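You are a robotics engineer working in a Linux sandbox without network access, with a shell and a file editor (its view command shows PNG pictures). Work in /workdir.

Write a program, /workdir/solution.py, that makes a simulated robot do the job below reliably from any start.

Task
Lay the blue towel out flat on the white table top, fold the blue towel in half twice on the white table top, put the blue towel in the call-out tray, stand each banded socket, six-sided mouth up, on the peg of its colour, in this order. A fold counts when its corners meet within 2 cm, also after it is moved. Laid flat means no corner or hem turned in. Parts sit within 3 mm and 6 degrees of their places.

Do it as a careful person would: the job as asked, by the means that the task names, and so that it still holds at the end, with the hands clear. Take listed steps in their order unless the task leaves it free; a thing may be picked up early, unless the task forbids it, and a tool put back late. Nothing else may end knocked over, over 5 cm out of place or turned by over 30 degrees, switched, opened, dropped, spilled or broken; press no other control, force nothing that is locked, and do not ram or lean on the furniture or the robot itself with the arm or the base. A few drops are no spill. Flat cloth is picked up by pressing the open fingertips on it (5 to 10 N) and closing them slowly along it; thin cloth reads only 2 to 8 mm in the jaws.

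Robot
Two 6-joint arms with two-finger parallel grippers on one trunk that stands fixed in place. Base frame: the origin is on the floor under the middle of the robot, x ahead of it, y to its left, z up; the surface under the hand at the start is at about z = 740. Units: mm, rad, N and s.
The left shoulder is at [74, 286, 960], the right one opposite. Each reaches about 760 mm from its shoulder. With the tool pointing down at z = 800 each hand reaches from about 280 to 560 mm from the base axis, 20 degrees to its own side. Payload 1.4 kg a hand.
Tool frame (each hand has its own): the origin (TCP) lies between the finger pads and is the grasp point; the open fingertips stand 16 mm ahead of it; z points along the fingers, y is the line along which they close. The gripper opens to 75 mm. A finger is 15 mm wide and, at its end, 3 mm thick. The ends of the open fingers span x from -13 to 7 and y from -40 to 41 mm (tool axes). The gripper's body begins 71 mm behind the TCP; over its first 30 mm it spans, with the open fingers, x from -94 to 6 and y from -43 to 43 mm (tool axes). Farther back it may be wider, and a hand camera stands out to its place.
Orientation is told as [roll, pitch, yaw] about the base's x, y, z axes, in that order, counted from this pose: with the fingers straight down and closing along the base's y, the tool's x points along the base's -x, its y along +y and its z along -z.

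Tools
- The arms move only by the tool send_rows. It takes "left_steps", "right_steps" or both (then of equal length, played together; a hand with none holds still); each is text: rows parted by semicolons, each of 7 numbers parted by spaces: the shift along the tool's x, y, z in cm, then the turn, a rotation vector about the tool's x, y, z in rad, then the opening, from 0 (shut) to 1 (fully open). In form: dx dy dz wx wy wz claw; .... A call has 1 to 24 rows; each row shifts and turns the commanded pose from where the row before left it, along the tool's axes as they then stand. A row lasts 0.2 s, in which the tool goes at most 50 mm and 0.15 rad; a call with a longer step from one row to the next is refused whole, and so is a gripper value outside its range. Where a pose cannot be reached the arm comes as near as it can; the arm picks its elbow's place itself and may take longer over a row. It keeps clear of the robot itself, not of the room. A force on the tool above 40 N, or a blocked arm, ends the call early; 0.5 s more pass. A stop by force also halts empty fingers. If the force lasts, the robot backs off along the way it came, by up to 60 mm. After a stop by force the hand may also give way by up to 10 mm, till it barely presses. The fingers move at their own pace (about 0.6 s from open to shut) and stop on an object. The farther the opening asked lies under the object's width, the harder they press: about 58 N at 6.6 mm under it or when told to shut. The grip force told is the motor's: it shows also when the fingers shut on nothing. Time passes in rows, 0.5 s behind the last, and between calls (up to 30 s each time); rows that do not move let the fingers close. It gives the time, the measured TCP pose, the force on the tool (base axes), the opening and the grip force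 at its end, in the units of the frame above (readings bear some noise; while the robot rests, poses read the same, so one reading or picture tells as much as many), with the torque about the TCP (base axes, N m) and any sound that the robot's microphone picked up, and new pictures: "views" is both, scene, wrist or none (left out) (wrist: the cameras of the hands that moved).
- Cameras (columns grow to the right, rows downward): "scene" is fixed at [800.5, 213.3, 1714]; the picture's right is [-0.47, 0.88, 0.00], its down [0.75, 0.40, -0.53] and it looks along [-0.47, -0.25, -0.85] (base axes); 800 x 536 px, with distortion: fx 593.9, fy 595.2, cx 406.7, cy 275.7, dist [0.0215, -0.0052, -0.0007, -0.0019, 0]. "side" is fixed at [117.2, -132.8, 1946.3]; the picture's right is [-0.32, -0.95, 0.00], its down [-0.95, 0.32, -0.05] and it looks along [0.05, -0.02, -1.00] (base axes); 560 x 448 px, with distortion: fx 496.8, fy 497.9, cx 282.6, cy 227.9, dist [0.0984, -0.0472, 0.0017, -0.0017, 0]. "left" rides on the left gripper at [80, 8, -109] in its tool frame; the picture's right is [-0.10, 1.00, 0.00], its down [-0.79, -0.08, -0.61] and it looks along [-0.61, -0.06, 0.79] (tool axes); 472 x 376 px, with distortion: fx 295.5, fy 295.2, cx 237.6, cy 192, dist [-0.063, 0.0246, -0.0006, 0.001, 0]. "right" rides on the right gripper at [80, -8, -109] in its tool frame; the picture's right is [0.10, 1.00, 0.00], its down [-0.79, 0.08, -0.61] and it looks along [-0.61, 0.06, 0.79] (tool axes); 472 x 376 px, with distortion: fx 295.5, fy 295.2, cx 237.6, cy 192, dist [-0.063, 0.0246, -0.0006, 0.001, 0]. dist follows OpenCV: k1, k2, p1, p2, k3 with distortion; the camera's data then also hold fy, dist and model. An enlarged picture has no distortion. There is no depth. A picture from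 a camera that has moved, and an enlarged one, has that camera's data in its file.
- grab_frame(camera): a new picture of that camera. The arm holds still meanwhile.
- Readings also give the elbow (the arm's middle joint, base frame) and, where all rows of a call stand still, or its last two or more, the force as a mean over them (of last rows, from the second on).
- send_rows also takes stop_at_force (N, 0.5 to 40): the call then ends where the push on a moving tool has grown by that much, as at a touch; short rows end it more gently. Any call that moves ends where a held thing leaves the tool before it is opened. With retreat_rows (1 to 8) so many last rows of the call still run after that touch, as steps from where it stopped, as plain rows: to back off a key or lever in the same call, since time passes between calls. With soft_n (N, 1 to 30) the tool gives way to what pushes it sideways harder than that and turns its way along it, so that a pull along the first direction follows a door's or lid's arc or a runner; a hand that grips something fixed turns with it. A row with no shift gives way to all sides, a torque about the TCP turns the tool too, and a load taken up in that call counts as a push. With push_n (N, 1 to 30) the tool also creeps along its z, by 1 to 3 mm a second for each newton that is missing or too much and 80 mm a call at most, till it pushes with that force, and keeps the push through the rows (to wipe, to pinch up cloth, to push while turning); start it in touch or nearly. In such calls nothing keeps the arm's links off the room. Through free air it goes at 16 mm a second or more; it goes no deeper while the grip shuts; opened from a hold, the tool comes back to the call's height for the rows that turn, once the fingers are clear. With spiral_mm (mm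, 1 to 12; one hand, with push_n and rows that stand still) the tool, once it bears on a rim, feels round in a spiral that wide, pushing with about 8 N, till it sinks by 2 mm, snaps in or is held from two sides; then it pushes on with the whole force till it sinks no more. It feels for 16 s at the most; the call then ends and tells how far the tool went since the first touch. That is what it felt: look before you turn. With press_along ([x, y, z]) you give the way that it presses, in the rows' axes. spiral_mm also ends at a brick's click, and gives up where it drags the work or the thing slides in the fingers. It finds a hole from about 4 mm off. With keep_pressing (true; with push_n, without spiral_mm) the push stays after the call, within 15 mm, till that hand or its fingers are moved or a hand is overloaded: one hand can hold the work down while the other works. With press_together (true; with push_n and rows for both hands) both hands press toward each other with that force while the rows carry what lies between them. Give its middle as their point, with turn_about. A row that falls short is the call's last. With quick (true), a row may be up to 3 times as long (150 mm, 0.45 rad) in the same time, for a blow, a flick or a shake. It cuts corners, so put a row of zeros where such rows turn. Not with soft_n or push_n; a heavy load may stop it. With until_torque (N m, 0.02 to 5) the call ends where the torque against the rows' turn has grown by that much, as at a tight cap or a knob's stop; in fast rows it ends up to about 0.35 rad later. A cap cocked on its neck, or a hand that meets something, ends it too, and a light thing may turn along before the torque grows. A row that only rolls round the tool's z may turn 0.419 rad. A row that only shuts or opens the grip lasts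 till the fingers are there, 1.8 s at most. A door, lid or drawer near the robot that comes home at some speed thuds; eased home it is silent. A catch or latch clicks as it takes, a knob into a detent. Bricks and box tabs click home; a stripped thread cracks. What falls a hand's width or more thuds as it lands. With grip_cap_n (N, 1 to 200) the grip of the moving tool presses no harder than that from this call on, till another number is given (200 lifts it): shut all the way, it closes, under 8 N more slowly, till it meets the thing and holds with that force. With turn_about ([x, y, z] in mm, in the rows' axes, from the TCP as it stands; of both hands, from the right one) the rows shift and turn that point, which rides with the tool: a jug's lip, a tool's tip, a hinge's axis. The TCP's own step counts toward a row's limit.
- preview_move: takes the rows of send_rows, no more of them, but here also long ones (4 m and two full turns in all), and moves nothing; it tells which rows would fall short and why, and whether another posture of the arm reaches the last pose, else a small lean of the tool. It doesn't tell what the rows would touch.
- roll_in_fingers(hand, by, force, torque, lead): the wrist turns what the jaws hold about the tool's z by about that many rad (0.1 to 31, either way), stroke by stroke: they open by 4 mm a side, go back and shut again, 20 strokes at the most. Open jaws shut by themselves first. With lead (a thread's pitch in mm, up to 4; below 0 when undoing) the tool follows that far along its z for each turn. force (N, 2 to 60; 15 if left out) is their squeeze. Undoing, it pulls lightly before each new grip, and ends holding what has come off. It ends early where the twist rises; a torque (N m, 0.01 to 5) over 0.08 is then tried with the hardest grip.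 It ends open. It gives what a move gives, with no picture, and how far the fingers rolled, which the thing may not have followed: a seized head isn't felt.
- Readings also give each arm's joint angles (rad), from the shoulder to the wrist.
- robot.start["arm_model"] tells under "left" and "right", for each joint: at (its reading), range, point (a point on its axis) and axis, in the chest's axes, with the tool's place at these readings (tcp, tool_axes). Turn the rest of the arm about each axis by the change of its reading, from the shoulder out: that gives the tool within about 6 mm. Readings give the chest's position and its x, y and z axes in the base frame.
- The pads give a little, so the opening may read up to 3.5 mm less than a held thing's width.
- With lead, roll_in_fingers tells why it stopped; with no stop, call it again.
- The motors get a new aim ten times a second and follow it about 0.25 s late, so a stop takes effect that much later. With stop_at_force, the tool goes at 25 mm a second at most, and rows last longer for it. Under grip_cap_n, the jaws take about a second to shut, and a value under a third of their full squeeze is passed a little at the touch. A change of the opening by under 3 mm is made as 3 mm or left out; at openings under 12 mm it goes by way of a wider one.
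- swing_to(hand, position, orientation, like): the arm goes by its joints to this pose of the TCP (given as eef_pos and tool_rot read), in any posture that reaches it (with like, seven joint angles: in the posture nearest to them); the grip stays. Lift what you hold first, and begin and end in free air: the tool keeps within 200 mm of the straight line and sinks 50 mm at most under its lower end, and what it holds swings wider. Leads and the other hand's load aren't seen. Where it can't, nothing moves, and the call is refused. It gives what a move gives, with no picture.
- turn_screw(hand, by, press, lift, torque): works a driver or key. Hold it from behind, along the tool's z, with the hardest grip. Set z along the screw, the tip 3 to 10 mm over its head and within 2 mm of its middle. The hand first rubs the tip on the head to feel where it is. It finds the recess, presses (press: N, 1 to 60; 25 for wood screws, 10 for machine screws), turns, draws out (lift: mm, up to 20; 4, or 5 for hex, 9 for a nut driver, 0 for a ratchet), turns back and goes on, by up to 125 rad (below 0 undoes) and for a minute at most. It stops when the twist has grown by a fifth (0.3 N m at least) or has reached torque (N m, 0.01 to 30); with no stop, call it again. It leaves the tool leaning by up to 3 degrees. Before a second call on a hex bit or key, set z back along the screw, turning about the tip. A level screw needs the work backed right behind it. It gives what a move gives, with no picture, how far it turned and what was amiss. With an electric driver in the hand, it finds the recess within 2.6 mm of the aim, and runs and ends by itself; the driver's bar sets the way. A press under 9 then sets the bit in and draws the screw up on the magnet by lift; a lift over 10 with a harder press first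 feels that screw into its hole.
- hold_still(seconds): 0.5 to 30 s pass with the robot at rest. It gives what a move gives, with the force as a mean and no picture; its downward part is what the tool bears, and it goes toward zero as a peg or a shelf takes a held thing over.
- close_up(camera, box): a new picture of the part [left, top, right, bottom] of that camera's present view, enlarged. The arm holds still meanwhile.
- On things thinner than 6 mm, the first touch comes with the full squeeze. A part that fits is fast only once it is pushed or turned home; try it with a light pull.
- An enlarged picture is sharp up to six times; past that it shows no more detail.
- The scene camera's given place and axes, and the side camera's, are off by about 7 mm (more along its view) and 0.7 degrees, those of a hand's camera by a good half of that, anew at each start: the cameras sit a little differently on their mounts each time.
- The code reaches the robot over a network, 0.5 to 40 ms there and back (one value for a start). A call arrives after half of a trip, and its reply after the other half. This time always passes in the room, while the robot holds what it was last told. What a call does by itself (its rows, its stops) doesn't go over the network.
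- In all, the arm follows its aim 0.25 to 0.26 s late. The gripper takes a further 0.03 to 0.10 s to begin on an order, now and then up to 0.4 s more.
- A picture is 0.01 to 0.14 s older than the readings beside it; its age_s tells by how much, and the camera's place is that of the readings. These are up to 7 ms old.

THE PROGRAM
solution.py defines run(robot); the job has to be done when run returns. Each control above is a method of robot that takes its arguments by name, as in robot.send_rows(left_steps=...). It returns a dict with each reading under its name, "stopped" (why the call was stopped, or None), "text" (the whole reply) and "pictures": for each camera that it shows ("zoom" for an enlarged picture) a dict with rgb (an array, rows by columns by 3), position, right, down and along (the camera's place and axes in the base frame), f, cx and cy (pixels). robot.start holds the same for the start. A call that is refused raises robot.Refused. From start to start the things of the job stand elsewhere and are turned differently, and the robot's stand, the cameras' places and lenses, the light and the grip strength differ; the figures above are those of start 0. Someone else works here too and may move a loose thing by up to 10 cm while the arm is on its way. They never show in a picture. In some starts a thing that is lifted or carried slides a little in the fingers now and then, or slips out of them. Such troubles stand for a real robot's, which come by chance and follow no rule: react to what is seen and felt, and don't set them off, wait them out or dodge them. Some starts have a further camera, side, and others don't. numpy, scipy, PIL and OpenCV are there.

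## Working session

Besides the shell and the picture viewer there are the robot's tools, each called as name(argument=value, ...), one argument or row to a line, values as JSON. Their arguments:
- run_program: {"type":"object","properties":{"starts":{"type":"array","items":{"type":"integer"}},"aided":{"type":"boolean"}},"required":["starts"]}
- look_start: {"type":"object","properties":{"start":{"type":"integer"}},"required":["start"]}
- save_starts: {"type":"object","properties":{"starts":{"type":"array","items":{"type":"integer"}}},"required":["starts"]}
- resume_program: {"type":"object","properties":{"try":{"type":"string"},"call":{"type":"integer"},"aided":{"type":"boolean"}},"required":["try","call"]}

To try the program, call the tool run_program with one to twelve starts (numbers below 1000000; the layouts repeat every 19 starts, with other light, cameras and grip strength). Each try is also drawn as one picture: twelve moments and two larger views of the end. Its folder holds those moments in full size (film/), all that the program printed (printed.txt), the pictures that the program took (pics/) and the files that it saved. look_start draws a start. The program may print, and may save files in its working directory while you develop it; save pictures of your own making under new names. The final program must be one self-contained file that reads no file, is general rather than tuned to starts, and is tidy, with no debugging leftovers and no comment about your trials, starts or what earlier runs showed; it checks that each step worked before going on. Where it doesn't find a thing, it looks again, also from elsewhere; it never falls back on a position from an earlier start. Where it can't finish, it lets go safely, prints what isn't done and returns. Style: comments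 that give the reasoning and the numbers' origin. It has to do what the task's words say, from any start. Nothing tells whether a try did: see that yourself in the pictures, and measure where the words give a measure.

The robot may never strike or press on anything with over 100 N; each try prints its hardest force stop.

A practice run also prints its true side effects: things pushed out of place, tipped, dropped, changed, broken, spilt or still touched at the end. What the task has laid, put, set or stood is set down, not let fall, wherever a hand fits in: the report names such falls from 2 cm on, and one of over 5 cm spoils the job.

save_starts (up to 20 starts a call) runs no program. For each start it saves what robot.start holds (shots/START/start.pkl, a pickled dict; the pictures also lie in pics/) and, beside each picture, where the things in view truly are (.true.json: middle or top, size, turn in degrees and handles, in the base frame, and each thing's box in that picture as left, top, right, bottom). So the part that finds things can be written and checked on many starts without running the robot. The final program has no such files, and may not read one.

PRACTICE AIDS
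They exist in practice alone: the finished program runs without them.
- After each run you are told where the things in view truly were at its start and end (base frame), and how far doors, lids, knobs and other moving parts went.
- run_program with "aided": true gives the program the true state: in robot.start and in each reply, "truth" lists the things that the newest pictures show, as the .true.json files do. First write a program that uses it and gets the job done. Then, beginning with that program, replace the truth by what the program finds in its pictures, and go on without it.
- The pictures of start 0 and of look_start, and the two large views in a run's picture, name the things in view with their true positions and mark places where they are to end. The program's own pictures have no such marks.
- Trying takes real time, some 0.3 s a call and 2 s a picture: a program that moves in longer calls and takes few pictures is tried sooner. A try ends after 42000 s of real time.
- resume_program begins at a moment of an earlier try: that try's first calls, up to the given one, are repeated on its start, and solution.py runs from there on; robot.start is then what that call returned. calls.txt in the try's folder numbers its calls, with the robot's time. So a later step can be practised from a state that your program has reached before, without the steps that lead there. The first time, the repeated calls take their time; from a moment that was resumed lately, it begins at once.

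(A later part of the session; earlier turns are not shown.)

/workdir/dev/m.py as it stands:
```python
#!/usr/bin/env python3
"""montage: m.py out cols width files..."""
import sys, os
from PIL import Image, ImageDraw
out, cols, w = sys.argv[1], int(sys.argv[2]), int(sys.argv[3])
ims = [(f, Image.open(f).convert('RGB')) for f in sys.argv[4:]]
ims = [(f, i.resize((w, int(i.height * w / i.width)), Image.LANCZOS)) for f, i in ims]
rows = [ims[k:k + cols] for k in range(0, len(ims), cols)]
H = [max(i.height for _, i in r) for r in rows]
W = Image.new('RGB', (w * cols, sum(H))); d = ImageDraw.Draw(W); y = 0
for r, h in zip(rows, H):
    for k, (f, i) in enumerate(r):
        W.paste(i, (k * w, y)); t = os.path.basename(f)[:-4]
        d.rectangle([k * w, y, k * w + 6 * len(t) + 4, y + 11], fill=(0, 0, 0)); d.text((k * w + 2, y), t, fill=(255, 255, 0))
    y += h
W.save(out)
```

run_program(
  starts=[0,1,16,17,2,4,11,12,3,5,7,10],
  aided=true,
)

```text
start 0: the program did not end by itself; ended at 525 s after 284 calls; force stops 0; side effects: blue towel is still touched; picture: runs/065_start0/film.png
truly, at the start (base frame, mm): blue towel middle [450.0, -269.0, 765.0], its own corners [[493.0, -145.0, 741.0], [457.0, -258.0, 741.0], [417.0, -411.0, 742.0], [390.0, -253.0, 741.0]], 21% lying open; white table top top [500.0, -470.0, 740.0], turned 90.0 degrees; call-out tray top [479.0, 80.0, 744.0], turned -90.0 degrees; red banded socket middle [203.0, -159.0, 755.0], turned -57.0 degrees; blue banded socket middle [264.0, 17.0, 755.0], turned 99.0 degrees; green banded socket middle [253.0, -31.0, 755.0], turned -4.0 degrees; yellow banded socket middle [247.0, -96.0, 755.0], turned -84.0 degrees; purple banded socket middle [213.0, 262.0, 755.0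], turned 42.0 degrees; orange banded socket middle [261.0, 158.0, 755.0], turned -83.0 degrees; white banded socket middle [242.0, 60.0, 755.0], turned -63.0 degrees; black banded socket middle [262.0, 109.0, 755.0], turned 71.0 degrees; pink banded socket middle [190.0, 132.0, 755.0], turned -86.0 degrees; call-out tray middle [445.0, 80.0, 754.0], turned -90.0 degrees; guide plate middle [276.0, 425.0, 748.0], turned -90.0 degrees
truly, at the end (base frame, mm): blue towel middle [385.0, -222.0, 1412.0], its own corners [[313.0, -198.0, 1439.0], [316.0, -212.0, 1497.0], [323.0, -218.0, 1456.0], [406.0, -186.0, 1322.0]], 10% lying open; white table top top [500.0, -470.0, 740.0], turned 90.0 degrees; call-out tray top [479.0, 80.0, 744.0], turned -90.0 degrees; red banded socket middle [211.0, -52.0, 755.0], turned -52.0 degrees; blue banded socket middle [264.0, 17.0, 755.0], turned 99.0 degrees; green banded socket middle [253.0, -31.0, 755.0], turned -4.0 degrees; yellow banded socket middle [211.0, -6.0, 755.0], turned -102.0 degrees; purple banded socket middle [213.0, 262.0, 755.0], turned 42.0 degrees; orange banded socket middle [261.0, 158.0, 755.0], turned -83.0 degrees; white banded socket middle [242.0, 60.0, 755.0], turned -63.0 degrees; black banded socket middle [262.0, 109.0, 755.0], turned 71.0 degrees; pink banded socket middle [190.0, 132.0, 755.0], turned -86.0 degrees; spring retainer middle [225.0, 627.0, 744.0], turned -90.0 degrees; rocker arm middle [254.0, 555.0, 745.0], turned -90.0 degrees; rocker arm middle [254.0, 503.0, 745.0], turned -90.0 degrees; cover nut middle [290.0, 638.0, 745.0], turned -90.0 degrees
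towel begins at 82 t147 lane [195,-140,742] [1.0,0.05,0.0] 414.0
RES flat   t344 #184 open 1.0 d01 295 d23 297 d03 431 d12 432 d02 528 d13 518
RES state1 t399 #209 open 0.51 d01 4 d23 9 d03 434 d12 438 d02 442 d13 430
RES state2 t436 #230 open 0.26 d01 10 d23 22 d03 26 d12 4 d02 12 d13 20
RES state3 t481 #260 open 0.28 d01 96 d23 15 d03 104 d12 9 d02 102 d13 12

start 1: the program ran to its end; ended at 649 s after 359 calls; force stops 0; side effects: none; picture: runs/065_start1/film.png
truly, at the start (base frame, mm): blue towel middle [369.0, -295.0, 761.0], its own corners [[455.0, -197.0, 748.0], [378.0, -284.0, 741.0], [327.0, -428.0, 742.0], [255.0, -271.0, 741.0]], 22% lying open; white table top top [500.0, -470.0, 740.0], turned 90.0 degrees; call-out tray top [479.0, 80.0, 744.0], turned -90.0 degrees; red banded socket middle [251.0, 128.0, 755.0], turned 60.0 degrees; blue banded socket middle [233.0, -102.0, 755.0], turned -81.0 degrees; green banded socket middle [263.0, 217.0, 755.0], turned -73.0 degrees; yellow banded socket middle [205.0, 182.0, 755.0], turned 134.0 degrees; purple banded socket middle [267.0, 45.0, 755.0], turned -121.0 degrees; orange banded socket middle [230.0, -203.0, 755.0], turned -12.0 degrees; white banded socket middle [200.0, 98.0, 755.0], turned -6.0 degrees; black banded socket middle [190.0, -6.0, 755.0], turned -87.0 degrees; pink banded socket middle [207.0, 271.0, 755.0], turned -130.0 degrees; call-out tray middle [445.0, 80.0, 754.0], turned -90.0 degrees
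truly, at the end (base frame, mm): blue towel middle [450.0, -410.0, 748.0], its own corners [[598.0, -382.0, 742.0], [547.0, -327.0, 741.0], [530.0, -327.0, 741.0], [544.0, -393.0, 741.0]], 31% lying open; white table top top [500.0, -470.0, 740.0], turned 90.0 degrees; call-out tray top [479.0, 80.0, 744.0], turned -90.0 degrees; red banded socket middle [251.0, 128.0, 755.0], turned 60.0 degrees; blue banded socket middle [272.0, -20.0, 755.0], turned -112.0 degrees; green banded socket middle [263.0, 217.0, 755.0], turned -73.0 degrees; yellow banded socket middle [205.0, 182.0, 755.0], turned 134.0 degrees; purple banded socket middle [267.0, 45.0, 755.0], turned -121.0 degrees; orange banded socket middle [228.0, -52.0, 755.0], turned 16.0 degrees; white banded socket middle [200.0, 98.0, 755.0], turned -6.0 degrees; black banded socket middle [190.0, -6.0, 755.0], turned -87.0 degrees; pink banded socket middle [207.0, 271.0, 755.0], turned -130.0 degrees; rocker arm middle [254.0, 555.0, 745.0], turned -90.0 degrees; guide plate middle [276.0, 425.0, 748.0], turned -90.0 degrees
towel begins at 85 t149 lane [195,-140,742] [1.0,0.0,0.0] 414.0
RES flat   t367 #197 open 0.99 d01 291 d23 294 d03 424 d12 437 d02 525 d13 515
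RES state1 t417 #222 open 0.51 d01 5 d23 11 d03 434 d12 438 d02 443 d13 429
RES state2 t454 #243 open 0.3 d01 68 d23 66 d03 48 d12 14 d02 79 d13 64
RES end t649 cpu 69 wall 1242

start 16: the program ran to its end; ended at 697 s after 366 calls; force stops 0; side effects: none; picture: runs/065_start16/film.png
truly, at the start (base frame, mm): blue towel middle [371.0, -236.0, 763.0], its own corners [[439.0, -109.0, 742.0], [396.0, -199.0, 741.0], [322.0, -364.0, 741.0], [271.0, -204.0, 741.0]], 21% lying open; white table top top [500.0, -470.0, 740.0], turned 90.0 degrees; call-out tray top [479.0, 80.0, 744.0], turned -90.0 degrees; red banded socket middle [372.0, -124.0, 755.0], turned 99.0 degrees; blue banded socket middle [275.0, -54.0, 755.0], turned 153.0 degrees; green banded socket middle [198.0, 134.0, 755.0], turned -51.0 degrees; yellow banded socket middle [234.0, 84.0, 755.0], turned 157.0 degrees; purple banded socket middle [194.0, 37.0, 755.0], turned -97.0 degrees; orange banded socket middle [192.0, 187.0, 755.0], turned -102.0 degrees; white banded socket middle [213.0, -64.0, 755.0], turned 73.0 degrees; black banded socket middle [197.0, 243.0, 755.0], turned -12.0 degrees; pink banded socket middle [276.0, 186.0, 755.0], turned -179.0 degrees; call-out tray middle [445.0, 80.0, 754.0], turned -90.0 degrees
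truly, at the end (base frame, mm): blue towel middle [387.0, -340.0, 741.0], its own corners [[247.0, -562.0, 741.0], [526.0, -538.0, 757.0], [527.0, -122.0, 741.0], [253.0, -142.0, 741.0]], 100% lying open; white table top top [500.0, -470.0, 740.0], turned 90.0 degrees; call-out tray top [479.0, 80.0, 744.0], turned -90.0 degrees; red banded socket middle [272.0, -5.0, 755.0], turned 123.0 degrees; blue banded socket middle [275.0, -54.0, 755.0], turned 153.0 degrees; green banded socket middle [198.0, 134.0, 755.0], turned -51.0 degrees; yellow banded socket middle [234.0, 84.0, 755.0], turned 157.0 degrees; purple banded socket middle [194.0, 37.0, 755.0], turned -97.0 degrees; orange banded socket middle [192.0, 187.0, 755.0], turned -102.0 degrees; white banded socket middle [213.0, -64.0, 755.0], turned 73.0 degrees; black banded socket middle [197.0, 243.0, 755.0], turned -12.0 degrees; pink banded socket middle [276.0, 186.0, 755.0], turned -179.0 degrees; spring retainer middle [225.0, 627.0, 744.0], turned -90.0 degrees; rocker arm middle [254.0, 555.0, 745.0], turned -90.0 degrees; cover nut middle [290.0, 638.0, 745.0], turned -90.0 degrees; cork gasket middle [432.0, 515.0, 749.0], turned -90.0 degrees
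towel begins at 67 t126 lane [195,-140,742] [1.0,0.0,0.0] 414.0
RES flat   t311 #157 open 1.0 d01 295 d23 292 d03 430 d12 435 d02 528 d13 518
RES state1 t361 #182 open 0.51 d01 3 d23 10 d03 431 d12 438 d02 441 d13 428
RES state2 t397 #203 open 0.28 d01 231 d23 122 d03 39 d12 87 d02 161 d13 194
RES end t697 cpu 69 wall 1584

start 17: the program ran to its end; ended at 737 s after 393 calls; force stops 0; side effects: none; picture: runs/065_start17/film.png
truly, at the start (base frame, mm): blue towel middle [382.0, -293.0, 764.0], its own corners [[462.0, -197.0, 751.0], [392.0, -272.0, 741.0], [321.0, -413.0, 741.0], [302.0, -257.0, 741.0]], 20% lying open; white table top top [500.0, -470.0, 740.0], turned 90.0 degrees; call-out tray top [479.0, 80.0, 744.0], turned -90.0 degrees; red banded socket middle [253.0, 41.0, 755.0], turned -97.0 degrees; blue banded socket middle [278.0, -74.0, 755.0], turned 67.0 degrees; green banded socket middle [230.0, 132.0, 755.0], turned 171.0 degrees; yellow banded socket middle [274.0, -8.0, 755.0], turned 77.0 degrees; purple banded socket middle [225.0, -157.0, 755.0], turned 81.0 degrees; orange banded socket middle [199.0, 216.0, 755.0], turned -63.0 degrees; white banded socket middle [270.0, 86.0, 755.0], turned -98.0 degrees; black banded socket middle [190.0, 113.0, 755.0], turned -104.0 degrees; pink banded socket middle [250.0, 256.0, 755.0], turned -133.0 degrees; call-out tray middle [445.0, 80.0, 754.0], turned -90.0 degrees
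truly, at the end (base frame, mm): blue towel middle [403.0, -349.0, 744.0], its own corners [[382.0, -129.0, 747.0], [282.0, -157.0, 747.0], [324.0, -583.0, 741.0], [425.0, -531.0, 742.0]], 63% lying open; white table top top [500.0, -470.0, 740.0], turned 90.0 degrees; call-out tray top [479.0, 80.0, 744.0], turned -90.0 degrees; red banded socket middle [253.0, 41.0, 755.0], turned -97.0 degrees; blue banded socket middle [278.0, -74.0, 755.0], turned 67.0 degrees; green banded socket middle [230.0, 132.0, 755.0], turned 171.0 degrees; yellow banded socket middle [274.0, -8.0, 755.0], turned 77.0 degrees; purple banded socket middle [225.0, -51.0, 755.0], turned 87.0 degrees; orange banded socket middle [199.0, 216.0, 755.0], turned -63.0 degrees; white banded socket middle [270.0, 86.0, 755.0], turned -98.0 degrees; black banded socket middle [190.0, 113.0, 755.0], turned -104.0 degrees; pink banded socket middle [250.0, 256.0, 755.0], turned -133.0 degrees; rocker arm middle [254.0, 555.0, 745.0], turned -90.0 degrees; rocker arm middle [254.0, 503.0, 745.0], turned -90.0 degrees; cover nut middle [290.0, 638.0, 745.0], turned -90.0 degrees; guide plate middle [276.0, 425.0, 748.0], turned -90.0 degrees
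towel begins at 67 t131 lane [195,-140,742] [1.0,0.05,0.0] 414.0
RES end t737 cpu 80 wall 1841

start 2: the program ran to its end; ended at 649 s after 368 calls; force stops 0; side effects: none; picture: runs/065_start2/film.png
truly, at the start (base frame, mm): blue towel middle [380.0, 92.0, 767.0], its own corners [[462.0, 195.0, 753.0], [400.0, 82.0, 741.0], [299.0, -4.0, 742.0], [324.0, 102.0, 741.0]], 16% lying open; white table top top [500.0, -170.0, 740.0], turned 90.0 degrees; call-out tray top [479.0, 380.0, 744.0], turned -90.0 degrees; red banded socket middle [196.0, 151.0, 755.0], turned 7.0 degrees; blue banded socket middle [246.0, 448.0, 755.0], turned 126.0 degrees; green banded socket middle [198.0, 424.0, 755.0], turned -66.0 degrees; yellow banded socket middle [247.0, 384.0, 755.0], turned -179.0 degrees; purple banded socket middle [266.0, 524.0, 755.0], turned -11.0 degrees; orange banded socket middle [204.0, 477.0, 755.0], turned -163.0 degrees; white banded socket middle [264.0, 282.0, 755.0], turned -129.0 degrees; black banded socket middle [192.0, 309.0, 755.0], turned 75.0 degrees; pink banded socket middle [246.0, 113.0, 755.0], turned -145.0 degrees; call-out tray middle [445.0, 380.0, 754.0], turned -90.0 degrees
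truly, at the end (base frame, mm): blue towel middle [386.0, -230.0, 743.0], its own corners [[286.0, -455.0, 743.0], [418.0, -424.0, 758.0], [426.0, -9.0, 759.0], [270.0, -23.0, 741.0]], 64% lying open; white table top top [500.0, -170.0, 740.0], turned 90.0 degrees; call-out tray top [479.0, 380.0, 744.0], turned -90.0 degrees; red banded socket middle [196.0, 151.0, 755.0], turned 7.0 degrees; blue banded socket middle [246.0, 448.0, 755.0], turned 126.0 degrees; green banded socket middle [198.0, 424.0, 755.0], turned -66.0 degrees; yellow banded socket middle [247.0, 384.0, 755.0], turned -179.0 degrees; purple banded socket middle [266.0, 524.0, 755.0], turned -11.0 degrees; orange banded socket middle [204.0, 477.0, 755.0], turned -163.0 degrees; white banded socket middle [264.0, 282.0, 755.0], turned -129.0 degrees; black banded socket middle [192.0, 309.0, 755.0], turned 75.0 degrees; pink banded socket middle [256.0, 174.0, 755.0], turned -132.0 degrees; folded orange t-shirt middle [371.0, -739.0, 769.0], turned -89.0 degrees; folded orange t-shirt middle [388.0, -734.0, 749.0], turned -91.0 degrees; call-out tray middle [445.0, 380.0, 754.0], turned -90.0 degrees
towel begins at 66 t118 lane [195,0,742] [1.0,0.0,0.0] 414.0
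RES end t649 cpu 71 wall 1514

start 4: the program ran to its end; ended at 727 s after 380 calls; force stops 0; side effects: none; picture: runs/065_start4/film.png
truly, at the start (base frame, mm): blue towel middle [380.0, 97.0, 768.0], its own corners [[454.0, 202.0, 741.0], [396.0, 142.0, 741.0], [325.0, -29.0, 741.0], [334.0, 147.0, 741.0]], 18% lying open; white table top top [500.0, -170.0, 740.0], turned 90.0 degrees; call-out tray top [479.0, 380.0, 744.0], turned -90.0 degrees; red banded socket middle [276.0, 334.0, 755.0], turned 119.0 degrees; blue banded socket middle [195.0, 447.0, 755.0], turned -139.0 degrees; green banded socket middle [250.0, 545.0, 755.0], turned 67.0 degrees; yellow banded socket middle [189.0, 522.0, 755.0], turned -25.0 degrees; purple banded socket middle [280.0, 279.0, 755.0], turned -138.0 degrees; orange banded socket middle [253.0, 83.0, 755.0], turned 83.0 degrees; white banded socket middle [270.0, 443.0, 755.0], turned 101.0 degrees; black banded socket middle [212.0, 318.0, 755.0], turned -84.0 degrees; pink banded socket middle [200.0, 257.0, 755.0], turned -56.0 degrees; call-out tray middle [445.0, 380.0, 754.0], turned -90.0 degrees; guide plate middle [276.0, 725.0, 748.0], turned -90.0 degrees
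truly, at the end (base frame, mm): blue towel middle [435.0, -239.0, 747.0], its own corners [[439.0, 18.0, 743.0], [368.0, -155.0, 741.0], [440.0, -502.0, 745.0], [465.0, -336.0, 741.0]], 39% lying open; white table top top [500.0, -170.0, 740.0], turned 90.0 degrees; call-out tray top [479.0, 380.0, 744.0], turned -90.0 degrees; red banded socket middle [276.0, 334.0, 755.0], turned 119.0 degrees; blue banded socket middle [195.0, 447.0, 755.0], turned -139.0 degrees; green banded socket middle [250.0, 545.0, 755.0], turned 67.0 degrees; yellow banded socket middle [189.0, 522.0, 755.0], turned -25.0 degrees; purple banded socket middle [280.0, 279.0, 755.0], turned -138.0 degrees; orange banded socket middle [210.0, 148.0, 755.0], turned 76.0 degrees; white banded socket middle [270.0, 443.0, 755.0], turned 101.0 degrees; black banded socket middle [212.0, 318.0, 755.0], turned -84.0 degrees; pink banded socket middle [200.0, 257.0, 755.0], turned -56.0 degrees; guide plate middle [276.0, 725.0, 748.0], turned -90.0 degrees; folded orange t-shirt middle [371.0, -739.0, 769.0], turned -89.0 degrees; folded orange t-shirt middle [388.0, -734.0, 749.0], turned -91.0 degrees
towel begins at 66 t120 lane [205,0,742] [1.0,0.0,0.0] 414.0
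RES end t727 cpu 67 wall 1689

start 11: the program ran to its end; ended at 714 s after 375 calls; force stops 0; side effects: none; picture: runs/065_start11/film.png
truly, at the start (base frame, mm): blue towel middle [380.0, 81.0, 762.0], its own corners [[442.0, 212.0, 750.0], [391.0, 98.0, 741.0], [326.0, -54.0, 742.0], [319.0, 144.0, 741.0]], 26% lying open; white table top top [500.0, -170.0, 740.0], turned 90.0 degrees; call-out tray top [479.0, 380.0, 744.0], turned -90.0 degrees; red banded socket middle [186.0, 226.0, 755.0], turned 98.0 degrees; blue banded socket middle [188.0, 301.0, 755.0], turned -37.0 degrees; green banded socket middle [267.0, 415.0, 755.0], turned -116.0 degrees; yellow banded socket middle [253.0, 507.0, 755.0], turned -16.0 degrees; purple banded socket middle [233.0, 207.0, 755.0], turned -58.0 degrees; orange banded socket middle [184.0, 567.0, 755.0], turned -99.0 degrees; white banded socket middle [208.0, 497.0, 755.0], turned -42.0 degrees; black banded socket middle [271.0, 333.0, 755.0], turned -57.0 degrees; pink banded socket middle [261.0, 458.0, 755.0], turned -102.0 degrees; call-out tray middle [445.0, 380.0, 754.0], turned -90.0 degrees
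truly, at the end (base frame, mm): blue towel middle [377.0, -191.0, 747.0], its own corners [[576.0, -362.0, 741.0], [300.0, -339.0, 752.0], [224.0, 6.0, 741.0], [318.0, -97.0, 741.0]], 48% lying open; white table top top [500.0, -170.0, 740.0], turned 90.0 degrees; call-out tray top [479.0, 380.0, 744.0], turned -90.0 degrees; red banded socket middle [186.0, 226.0, 755.0], turned 98.0 degrees; blue banded socket middle [188.0, 301.0, 755.0], turned -37.0 degrees; green banded socket middle [267.0, 415.0, 755.0], turned -116.0 degrees; yellow banded socket middle [253.0, 507.0, 755.0], turned -16.0 degrees; purple banded socket middle [233.0, 207.0, 755.0], turned -58.0 degrees; orange banded socket middle [184.0, 567.0, 755.0], turned -99.0 degrees; white banded socket middle [208.0, 497.0, 755.0], turned -42.0 degrees; black banded socket middle [271.0, 333.0, 755.0], turned -57.0 degrees; pink banded socket middle [261.0, 458.0, 755.0], turned -102.0 degrees; guide plate middle [276.0, 725.0, 748.0], turned -90.0 degrees; folded orange t-shirt middle [371.0, -739.0, 769.0], turned -89.0 degrees; folded orange t-shirt middle [388.0, -734.0, 749.0], turned -91.0 degrees
towel begins at 51 t70 lane [195,0,742] [1.0,0.0,0.0] 414.0
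RES flat   t410 #202 open 1.0 d01 295 d23 292 d03 431 d12 431 d02 526 d13 517
RES state1 t469 #227 open 0.52 d01 6 d23 7 d03 435 d12 434 d02 437 d13 432
RES state2 t507 #248 open 0.3 d01 94 d23 265 d03 152 d12 20 d02 114 d13 246
RES end t714 cpu 60 wall 1626

start 12: the program ran to its end; ended at 784 s after 432 calls; force stops 0; side effects: none; picture: runs/065_start12/film.png
truly, at the start (base frame, mm): blue towel middle [446.0, -2.0, 765.0], its own corners [[441.0, 145.0, 741.0], [458.0, 29.0, 741.0], [435.0, -140.0, 743.0], [379.0, 11.0, 741.0]], 20% lying open; white table top top [500.0, -170.0, 740.0], turned 90.0 degrees; call-out tray top [479.0, 380.0, 744.0], turned -90.0 degrees; red banded socket middle [198.0, 245.0, 755.0], turned -116.0 degrees; blue banded socket middle [268.0, 368.0, 755.0], turned 98.0 degrees; green banded socket middle [260.0, 501.0, 755.0], turned -94.0 degrees; yellow banded socket middle [227.0, 341.0, 755.0], turned -7.0 degrees; purple banded socket middle [256.0, 294.0, 755.0], turned -161.0 degrees; orange banded socket middle [275.0, 412.0, 755.0], turned 100.0 degrees; white banded socket middle [226.0, 136.0, 755.0], turned -1.0 degrees; black banded socket middle [210.0, 528.0, 755.0], turned 87.0 degrees; pink banded socket middle [220.0, 445.0, 755.0], turned -68.0 degrees; call-out tray middle [445.0, 380.0, 754.0], turned -90.0 degrees
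truly, at the end (base frame, mm): blue towel middle [288.0, -170.0, 749.0], its own corners [[366.0, -266.0, 741.0], [352.0, -246.0, 741.0], [371.0, -259.0, 746.0], [366.0, -267.0, 742.0]], 25% lying open; white table top top [500.0, -170.0, 740.0], turned 90.0 degrees; call-out tray top [479.0, 380.0, 744.0], turned -90.0 degrees; red banded socket middle [198.0, 245.0, 755.0], turned -116.0 degrees; blue banded socket middle [268.0, 368.0, 755.0], turned 98.0 degrees; green banded socket middle [260.0, 501.0, 755.0], turned -94.0 degrees; yellow banded socket middle [227.0, 341.0, 755.0], turned -7.0 degrees; purple banded socket middle [256.0, 294.0, 755.0], turned -161.0 degrees; orange banded socket middle [275.0, 412.0, 755.0], turned 100.0 degrees; white banded socket middle [226.0, 136.0, 755.0], turned -1.0 degrees; black banded socket middle [210.0, 528.0, 755.0], turned 87.0 degrees; pink banded socket middle [220.0, 445.0, 755.0], turned -68.0 degrees; guide plate middle [276.0, 725.0, 748.0], turned -90.0 degrees; rocker arm middle [254.0, 803.0, 745.0], turned -90.0 degrees; rocker arm middle [254.0, 855.0, 745.0], turned -90.0 degrees; folded orange t-shirt middle [371.0, -739.0, 769.0], turned -89.0 degrees
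towel begins at 51 t71 lane [195,0,742] [1.0,0.0,0.0] 414.0
RES flat   t600 #325 open 1.0 d01 293 d23 293 d03 435 d12 424 d02 521 d13 519
RES state1 t641 #350 open 0.5 d01 4 d23 10 d03 437 d12 427 d02 430 d13 435
RES state2 t678 #371 open 0.25 d01 24 d23 10 d03 1 d12 24 d02 10 d13 25
RES state2 t711 #389 open 0.25 d01 24 d23 10 d03 1 d12 24 d02 10 d13 25
RES state2 t743 #407 open 0.25 d01 24 d23 10 d03 1 d12 24 d02 10 d13 25
RES state2 t775 #425 open 0.25 d01 24 d23 10 d03 1 d12 24 d02 10 d13 25
RES end t784 cpu 70 wall 1720

start 3: the program ran to its end; ended at 646 s after 360 calls; force stops 0; side effects: none; picture: runs/065_start3/film.png
truly, at the start (base frame, mm): blue towel middle [349.0, -270.0, 767.0], its own corners [[464.0, -217.0, 744.0], [346.0, -264.0, 741.0], [215.0, -301.0, 746.0], [365.0, -208.0, 744.0]], 19% lying open; white table top top [304.0, -474.0, 740.0], turned 45.0 degrees; call-out tray top [678.0, -70.0, 744.0], turned -135.0 degrees; red banded socket middle [345.0, 3.0, 755.0], turned -80.0 degrees; blue banded socket middle [443.0, -1.0, 755.0], turned 161.0 degrees; green banded socket middle [470.0, 32.0, 755.0], turned 156.0 degrees; yellow banded socket middle [523.0, 68.0, 755.0], turned 75.0 degrees; purple banded socket middle [385.0, 51.0, 755.0], turned 124.0 degrees; orange banded socket middle [580.0, 205.0, 755.0], turned -145.0 degrees; white banded socket middle [621.0, 240.0, 755.0], turned -111.0 degrees; black banded socket middle [549.0, 114.0, 755.0], turned -153.0 degrees; pink banded socket middle [533.0, 174.0, 755.0], turned -161.0 degrees
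truly, at the end (base frame, mm): blue towel middle [290.0, -402.0, 748.0], its own corners [[278.0, -630.0, 744.0], [178.0, -493.0, 754.0], [263.0, -147.0, 742.0], [444.0, -346.0, 762.0]], 53% lying open; white table top top [304.0, -474.0, 740.0], turned 45.0 degrees; call-out tray top [678.0, -70.0, 744.0], turned -135.0 degrees; red banded socket middle [345.0, 3.0, 755.0], turned -80.0 degrees; blue banded socket middle [443.0, -1.0, 755.0], turned 161.0 degrees; green banded socket middle [470.0, 32.0, 755.0], turned 156.0 degrees; yellow banded socket middle [523.0, 68.0, 755.0], turned 75.0 degrees; purple banded socket middle [385.0, 51.0, 755.0], turned 124.0 degrees; orange banded socket middle [580.0, 205.0, 755.0], turned -145.0 degrees; white banded socket middle [621.0, 240.0, 755.0], turned -111.0 degrees; black banded socket middle [549.0, 114.0, 755.0], turned -153.0 degrees; pink banded socket middle [533.0, 174.0, 755.0], turned -161.0 degrees; folded orange t-shirt middle [-190.0, -785.0, 769.0], turned -134.0 degrees; folded orange t-shirt middle [-174.0, -793.0, 749.0], turned -136.0 degrees
towel begins at 58 t83 lane [195,-180,742] [1.0,-0.1,0.0] 364.0
RES end t646 cpu 82 wall 1596

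start 5: the program ran to its end; ended at 657 s after 346 calls; force stops 0; side effects: none; picture: runs/065_start5/film.png
truly, at the start (base frame, mm): blue towel middle [336.0, -342.0, 767.0], its own corners [[467.0, -307.0, 747.0], [353.0, -331.0, 741.0], [210.0, -360.0, 741.0], [279.0, -274.0, 741.0]], 17% lying open; white table top top [304.0, -545.0, 740.0], turned 45.0 degrees; call-out tray top [678.0, -141.0, 744.0], turned -135.0 degrees; red banded socket middle [553.0, 61.0, 755.0], turned -154.0 degrees; blue banded socket middle [471.0, -11.0, 755.0], turned -113.0 degrees; green banded socket middle [590.0, 155.0, 755.0], turned 116.0 degrees; yellow banded socket middle [518.0, 34.0, 755.0], turned -24.0 degrees; purple banded socket middle [450.0, 35.0, 755.0], turned 6.0 degrees; orange banded socket middle [547.0, 113.0, 755.0], turned 176.0 degrees; white banded socket middle [410.0, -40.0, 755.0], turned 108.0 degrees; black banded socket middle [384.0, -80.0, 755.0], turned -65.0 degrees; pink banded socket middle [602.0, 74.0, 755.0], turned -143.0 degrees; call-out tray middle [654.0, -117.0, 754.0], turned -135.0 degrees
truly, at the end (base frame, mm): blue towel middle [398.0, -459.0, 744.0], its own corners [[427.0, -243.0, 743.0], [319.0, -259.0, 741.0], [289.0, -672.0, 741.0], [407.0, -677.0, 742.0]], 63% lying open; white table top top [304.0, -545.0, 740.0], turned 45.0 degrees; call-out tray top [678.0, -141.0, 744.0], turned -135.0 degrees; red banded socket middle [553.0, 61.0, 755.0], turned -154.0 degrees; blue banded socket middle [471.0, -11.0, 755.0], turned -113.0 degrees; green banded socket middle [590.0, 155.0, 755.0], turned 116.0 degrees; yellow banded socket middle [518.0, 34.0, 755.0], turned -24.0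 degrees; purple banded socket middle [450.0, 35.0, 755.0], turned 6.0 degrees; orange banded socket middle [547.0, 113.0, 755.0], turned 176.0 degrees; white banded socket middle [410.0, -40.0, 755.0], turned 108.0 degrees; black banded socket middle [384.0, -80.0, 755.0], turned -65.0 degrees; pink banded socket middle [602.0, 74.0, 755.0], turned -143.0 degrees; folded orange t-shirt middle [-190.0, -855.0, 769.0], turned -134.0 degrees; folded orange t-shirt middle [-174.0, -864.0, 749.0], turned -136.0 degrees
towel begins at 58 t88 lane [195,-250,742] [1.0,0.0,0.0] 324.0
RES flat   t280 #156 open 1.0 d01 292 d23 294 d03 425 d12 432 d02 523 d13 516
RES state1 t327 #181 open 0.51 d01 9 d23 4 d03 435 d12 430 d02 438 d13 427
RES state2 t364 #202 open 0.28 d01 20 d23 11 d03 19 d12 41 d02 26 d13 37
RES end t657 cpu 64 wall 1399

start 7: the program ran to its end; ended at 667 s after 365 calls; force stops 0; side effects: none; picture: runs/065_start7/film.png
truly, at the start (base frame, mm): blue towel middle [397.0, -260.0, 768.0], its own corners [[517.0, -193.0, 741.0], [432.0, -250.0, 741.0], [251.0, -316.0, 741.0], [350.0, -186.0, 741.0]], 20% lying open; white table top top [304.0, -474.0, 740.0], turned 45.0 degrees; call-out tray top [678.0, -70.0, 744.0], turned -135.0 degrees; red banded socket middle [430.0, 8.0, 755.0], turned -157.0 degrees; blue banded socket middle [424.0, -40.0, 755.0], turned -175.0 degrees; green banded socket middle [297.0, -60.0, 755.0], turned 97.0 degrees; yellow banded socket middle [515.0, 65.0, 755.0], turned 95.0 degrees; purple banded socket middle [566.0, 163.0, 755.0], turned -68.0 degrees; orange banded socket middle [576.0, 218.0, 755.0], turned 37.0 degrees; white banded socket middle [487.0, 116.0, 755.0], turned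 -174.0 degrees; black banded socket middle [262.0, -85.0, 755.0], turned -33.0 degrees; pink banded socket middle [656.0, 210.0, 755.0], turned -67.0 degrees
truly, at the end (base frame, mm): blue towel middle [392.0, -447.0, 747.0], its own corners [[411.0, -187.0, 752.0], [403.0, -449.0, 743.0], [247.0, -624.0, 741.0], [364.0, -603.0, 742.0]], 40% lying open; white table top top [304.0, -474.0, 740.0], turned 45.0 degrees; call-out tray top [678.0, -70.0, 744.0], turned -135.0 degrees; red banded socket middle [430.0, 8.0, 755.0], turned -157.0 degrees; blue banded socket middle [424.0, -40.0, 755.0], turned -175.0 degrees; green banded socket middle [297.0, -60.0, 755.0], turned 97.0 degrees; yellow banded socket middle [515.0, 65.0, 755.0], turned 95.0 degrees; purple banded socket middle [566.0, 163.0, 755.0], turned -68.0 degrees; orange banded socket middle [576.0, 218.0, 755.0], turned 37.0 degrees; white banded socket middle [487.0, 116.0, 755.0], turned -174.0 degrees; black banded socket middle [262.0, -85.0, 755.0], turned -33.0 degrees; pink banded socket middle [656.0, 210.0, 755.0], turned -67.0 degrees; folded orange t-shirt middle [-190.0, -785.0, 769.0], turned -134.0 degrees; folded orange t-shirt middle [-174.0, -793.0, 749.0], turned -136.0 degrees
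towel begins at 58 t83 lane [195,-170,742] [1.0,-0.1,0.0] 359.0
RES flat   t293 #150 open 1.0 d01 294 d23 296 d03 437 d12 433 d02 528 d13 523
RES state1 t343 #175 open 0.52 d01 9 d23 5 d03 438 d12 436 d02 443 d13 431
RES state2 t378 #197 open 0.27 d01 6 d23 29 d03 26 d12 19 d02 15 d13 21
RES state3 t425 #228 open 0.28 d01 9 d23 25 d03 43 d12 20 d02 18 d13 43
RES end t667 cpu 70 wall 1480

start 10: the program ran to its end; ended at 659 s after 393 calls; force stops 0; side effects: none; picture: runs/065_start10/film.png
truly, at the start (base frame, mm): blue towel middle [350.0, -297.0, 763.0], its own corners [[487.0, -258.0, 741.0], [370.0, -281.0, 741.0], [206.0, -329.0, 741.0], [296.0, -232.0, 741.0]], 19% lying open; white table top top [304.0, -474.0, 740.0], turned 45.0 degrees; call-out tray top [678.0, -70.0, 744.0], turned -135.0 degrees; red banded socket middle [410.0, -4.0, 755.0], turned -98.0 degrees; blue banded socket middle [365.0, -23.0, 755.0], turned -93.0 degrees; green banded socket middle [517.0, 54.0, 755.0], turned -172.0 degrees; yellow banded socket middle [438.0, 93.0, 755.0], turned 110.0 degrees; purple banded socket middle [545.0, 158.0, 755.0], turned 43.0 degrees; orange banded socket middle [607.0, 224.0, 755.0], turned -133.0 degrees; white banded socket middle [325.0, -64.0, 755.0], turned -97.0 degrees; black banded socket middle [715.0, 189.0, 755.0], turned -86.0 degrees; pink banded socket middle [628.0, 180.0, 755.0], turned -93.0 degrees
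truly, at the end (base frame, mm): blue towel middle [658.0, -93.0, 750.0], its own corners [[686.0, 31.0, 751.0], [698.0, 20.0, 747.0], [681.0, 33.0, 747.0], [661.0, -15.0, 745.0]], 25% lying open; white table top top [304.0, -474.0, 740.0], turned 45.0 degrees; call-out tray top [678.0, -70.0, 744.0], turned -135.0 degrees; red banded socket middle [410.0, -4.0, 755.0], turned -98.0 degrees; blue banded socket middle [365.0, -23.0, 755.0], turned -93.0 degrees; green banded socket middle [517.0, 54.0, 755.0], turned -172.0 degrees; yellow banded socket middle [438.0, 93.0, 755.0], turned 110.0 degrees; purple banded socket middle [545.0, 158.0, 755.0], turned 43.0 degrees; orange banded socket middle [566.0, -7.0, 773.0], turned 162.0 degrees; white banded socket middle [541.0, -32.0, 773.0], turned -34.0 degrees; black banded socket middle [715.0, 189.0, 755.0], turned -86.0 degrees; pink banded socket middle [491.0, -82.0, 773.0], turned -37.0 degrees; folded orange t-shirt middle [-190.0, -785.0, 769.0], turned -134.0 degrees; folded orange t-shirt middle [-174.0, -793.0, 749.0], turned -136.0 degrees
towel begins at 58 t85 lane [195,-220,742] [1.0,0.0,0.0] 359.0
RES flat   t382 #221 open 1.0 d01 295 d23 295 d03 429 d12 427 d02 525 d13 515
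RES state1 t427 #246 open 0.52 d01 1 d23 9 d03 433 d12 438 d02 438 d13 433
RES state2 t464 #267 open 0.26 d01 42 d23 50 d03 56 d12 41 d02 6 d13 58
RES state3 t511 #298 open 0.25 d01 17 d23 52 d03 53 d12 21 d02 7 d13 51
RES end t657 cpu 105 wall 1318
```

```bash
cd /workdir; tail -5 runs/065_start0/printed.txt | cut -c1-300; tail -4 runs/065_start0/log.txt | cut -c1-200; for s in 0 1 16 17 2 4 11 12 3 5 7 10; do echo "== $s: $(grep -E '^(LAY|RES flat|RES state1)' runs/065_start$s/log.txt | sed -E 's/LAY outward/o/; s/LAY inward/I/; s/RES flat.*/FLAT/; s/RES state1.*//; s/\.[0-9]+//' | tr '\n' ';')"; done; cat dev/snaps.sh
```

```text
towel begins at 82 t147 lane [195,-140,742] [1.0,0.05,0.0] 414.0
RES flat   t344 #184 open 1.0 d01 295 d23 297 d03 431 d12 432 d02 528 d13 518
RES state1 t399 #209 open 0.51 d01 4 d23 9 d03 434 d12 438 d02 442 d13 430
RES state2 t436 #230 open 0.26 d01 10 d23 22 d03 26 d12 4 d02 12 d13 20
RES state3 t481 #260 open 0.28 d01 96 d23 15 d03 104 d12 9 d02 102 d13 12
  #280 t517 r3 l [265,-44,1044] F[-1,2,-1] o75.0 g0 
LAY outward False
  #283 t524 r24 l [111,535,948] F[0,-4,-3] o75.0 g0 
  #284 t525 r2 l [54,560,948] F[1,-4,-2] o75.0 g0 
== 0: o 385;I 378;FLAT;;o False;
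== 1: o 386;I 400;FLAT;;o False;o False;o False;o False;o False;
== 16: o 399;I 399;FLAT;;o 389;o 380;I 399;
== 17: o 418;o 439;o False;o None;o 374;
== 2: o False;o None;o None;o None;o False;o 388;
== 4: o None;o 384;o 352;I 382;o 395;o 429;
== 11: o 343;I 387;o 384;I 396;FLAT;;o False;o None;
== 12: o 350;o None;o 335;o None;o 385;I 378;FLAT;;
== 3: o None;o 436;o None;o 434;o None;
== 5: o 382;I 386;FLAT;;o 367;o 309;I 388;o 386;
== 7: o 372;I 394;FLAT;;o None;o 385;
== 10: o 365;o 348;I 388;FLAT;;
#!/bin/bash
# snaps.sh cols width run... : montage of SNAP pictures and the last scene picture
c=$1; w=$2; shift 2; f=""
for r in "$@"; do d=/workdir/runs/$r; l=$(grep SNAP $d/log.txt | awk -v d=$d '{printf "%s/v%03d_scene.png ", d, $3}'); last=$(ls $d/v*_scene.png | sort -V | tail -1); f="$f $l"; [[ "$l" == *"$last"* ]] || f="$f $last"; done
python3 /workdir/dev/m.py /workdir/tmp/a.png $c $w $f
```

```bash
cd /workdir && for s in 0 1 16 11 12 5 7 10; do echo "== $s"; awk '/RES state1/{f=1} f&&/SNAP|as_seen|folded\?|fold data/{print} /fold data/{if(f) exit}' runs/065_start$s/log.txt | cut -c1-150; done
```

```text
== 0
folded? over [-1,-2,5,1] blunt [2,2,4,4] area 1.006
as_seen [-3.451,-6.604,0.008,-0.006] 126 1.00
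SNAP pinched 219     towel [[379,-145,742],[379,-148,741],[406,-542,741],[408,-533,743]] 0.45 top 795.0 apart ['9', '398']
SNAP lifted 221     towel [[435,-338,825],[415,-343,813],[418,-353,815],[411,-364,824]] 0.07 top 1038.0 apart ['16', '35']
SNAP over 223     towel [[390,-98,796],[374,-118,789],[368,-138,780],[361,-151,790]] 0.07 top 1005.0 apart ['23', '61']
fold data till 236
== 1
folded? over [2,-8,7,0] blunt [1,0,10,3] area 0.988
as_seen [-7.908,-6.255,0.004,-0.015] 125 0.98
SNAP pinched 232     towel [[394,-168,743],[384,-160,741],[375,-546,741],[386,-529,741]] 0.43 top 808.0 apart ['20', '386']
SNAP lifted 234     towel [[419,-358,829],[361,-370,802],[352,-388,805],[383,-394,836]] 0.08 top 1037.0 apart ['44', '77']
SNAP over 236     towel [[366,-121,800],[296,-153,774],[292,-161,776],[325,-167,805]] 0.08 top 1008.0 apart ['44', '87']
fold data till 245
== 16
folded? over [-1,-2,6,1] blunt [2,0,6,5] area 1.003
as_seen [-5.067,-6.335,0.006,-0.012] 117 1.00
SNAP pinched 192     towel [[395,-156,742],[385,-146,741],[392,-561,741],[399,-540,741]] 0.46 top 782.0 apart ['22', '415']
SNAP lifted 194     towel [[409,-334,817],[320,-289,741],[268,-417,741],[399,-356,817]] 0.13 top 1032.0 apart ['126', '181']
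SNAP over 196     towel [[350,-93,790],[272,-153,741],[262,-241,741],[334,-114,787]] 0.13 top 999.0 apart ['86', '179']
fold data till 205
== 11
folded? over [4,0,4,1] blunt [1,1,2,3] area 1.025
as_seen [-5.156,-4.136,0.006,-0.003] 133 1.00
SNAP pinched 237     towel [[378,-8,741],[391,-24,744],[401,-407,741],[385,-418,741]] 0.47 top 786.0 apart ['21', '410']
SNAP lifted 239     towel [[274,-151,741],[406,-186,823],[409,-225,823],[295,-284,741]] 0.14 top 1035.0 apart ['135', '175']
SNAP over 241     towel [[279,-407,741],[359,-499,790],[368,-511,795],[228,-484,741]] 0.15 top 1006.0 apart ['93', '152']
fold data till 250
== 12
folded? over [3,-1,2,0] blunt [1,0,6,4] area 1.014
as_seen [8.685,-2.687,0.013,-0.007] 120 0.99
SNAP pinched 360     towel [[395,-25,741],[396,-28,742],[379,-404,744],[374,-410,741]] 0.46 top 781.0 apart ['8', '386']
SNAP lifted 362     towel [[414,-217,820],[391,-218,820],[422,-222,838],[414,-218,825]] 0.09 top 1034.0 apart ['16', '36']
SNAP over 364     towel [[359,-505,787],[335,-506,789],[368,-508,804],[358,-506,791]] 0.09 top 1002.0 apart ['17', '36']
fold data till 377
== 5
folded? over [-2,-1,1,-1] blunt [4,1,4,5] area 0.998
as_seen [-2.192,-4.663,0.008,0.003] 121 1.00
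SNAP pinched 191     towel [[376,-651,741],[379,-640,743],[382,-266,742],[384,-268,741]] 0.44 top 801.0 apart ['12', '385']
SNAP lifted 193     towel [[391,-486,813],[384,-483,830],[425,-466,827],[408,-454,815]] 0.07 top 1039.0 apart ['24', '44']
SNAP over 195     towel [[428,-223,777],[421,-221,795],[460,-218,790],[448,-203,780]] 0.08 top 1004.0 apart ['22', '39']
fold data till 208
== 7
folded? over [2,0,4,2] blunt [2,0,6,3] area 1.017
as_seen [0.305,-8.408,0.01,0.004] 124 0.99
SNAP pinched 186     towel [[335,-597,741],[340,-590,743],[386,-209,742],[385,-212,741]] 0.46 top 793.0 apart ['9', '391']
SNAP lifted 188     towel [[363,-412,813],[353,-418,817],[381,-406,816],[358,-401,812]] 0.07 top 1032.0 apart ['12', '30']
SNAP over 190     towel [[374,-651,777],[365,-662,784],[398,-638,778],[368,-639,775]] 0.08 top 996.0 apart ['16', '41']
fold data till 203
== 10
folded? over [-1,4,3,2] blunt [3,1,5,4] area 1.015
as_seen [-3.61,-3.59,0.008,-0.001] 118 1.00
SNAP pinched 256     towel [[393,-630,742],[392,-630,741],[381,-237,741],[383,-241,748]] 0.45 top 787.0 apart ['8', '393']
SNAP lifted 258     towel [[408,-451,819],[370,-429,812],[407,-417,814],[408,-405,828]] 0.07 top 1036.0 apart ['34', '48']
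SNAP over 260     towel [[398,-710,789],[362,-679,782],[398,-672,780],[400,-661,789]] 0.07 top 1002.0 apart ['37', '49']
fold data till 273
```

```bash
cd /workdir && f=""; for r in 065_start0 065_start10 065_start5; do d=runs/$r; l=$(awk '/RES state1/{f=1} f&&/SNAP/{printf "%03d ", $3; n++} n==3{exit}' $d/log.txt); for n in $l; do f="$f $d/v${n}_scene.png"; done; e=$(grep -m1 'RES state2' $d/log.txt | sed -E 's/.*#([0-9]+).*/\1/'); f="$f $d/v$(printf %03d $((e+1)))_scene.png"; done; python3 dev/m.py tmp/a.png 4 450 $f
```

```text
(no output)
```

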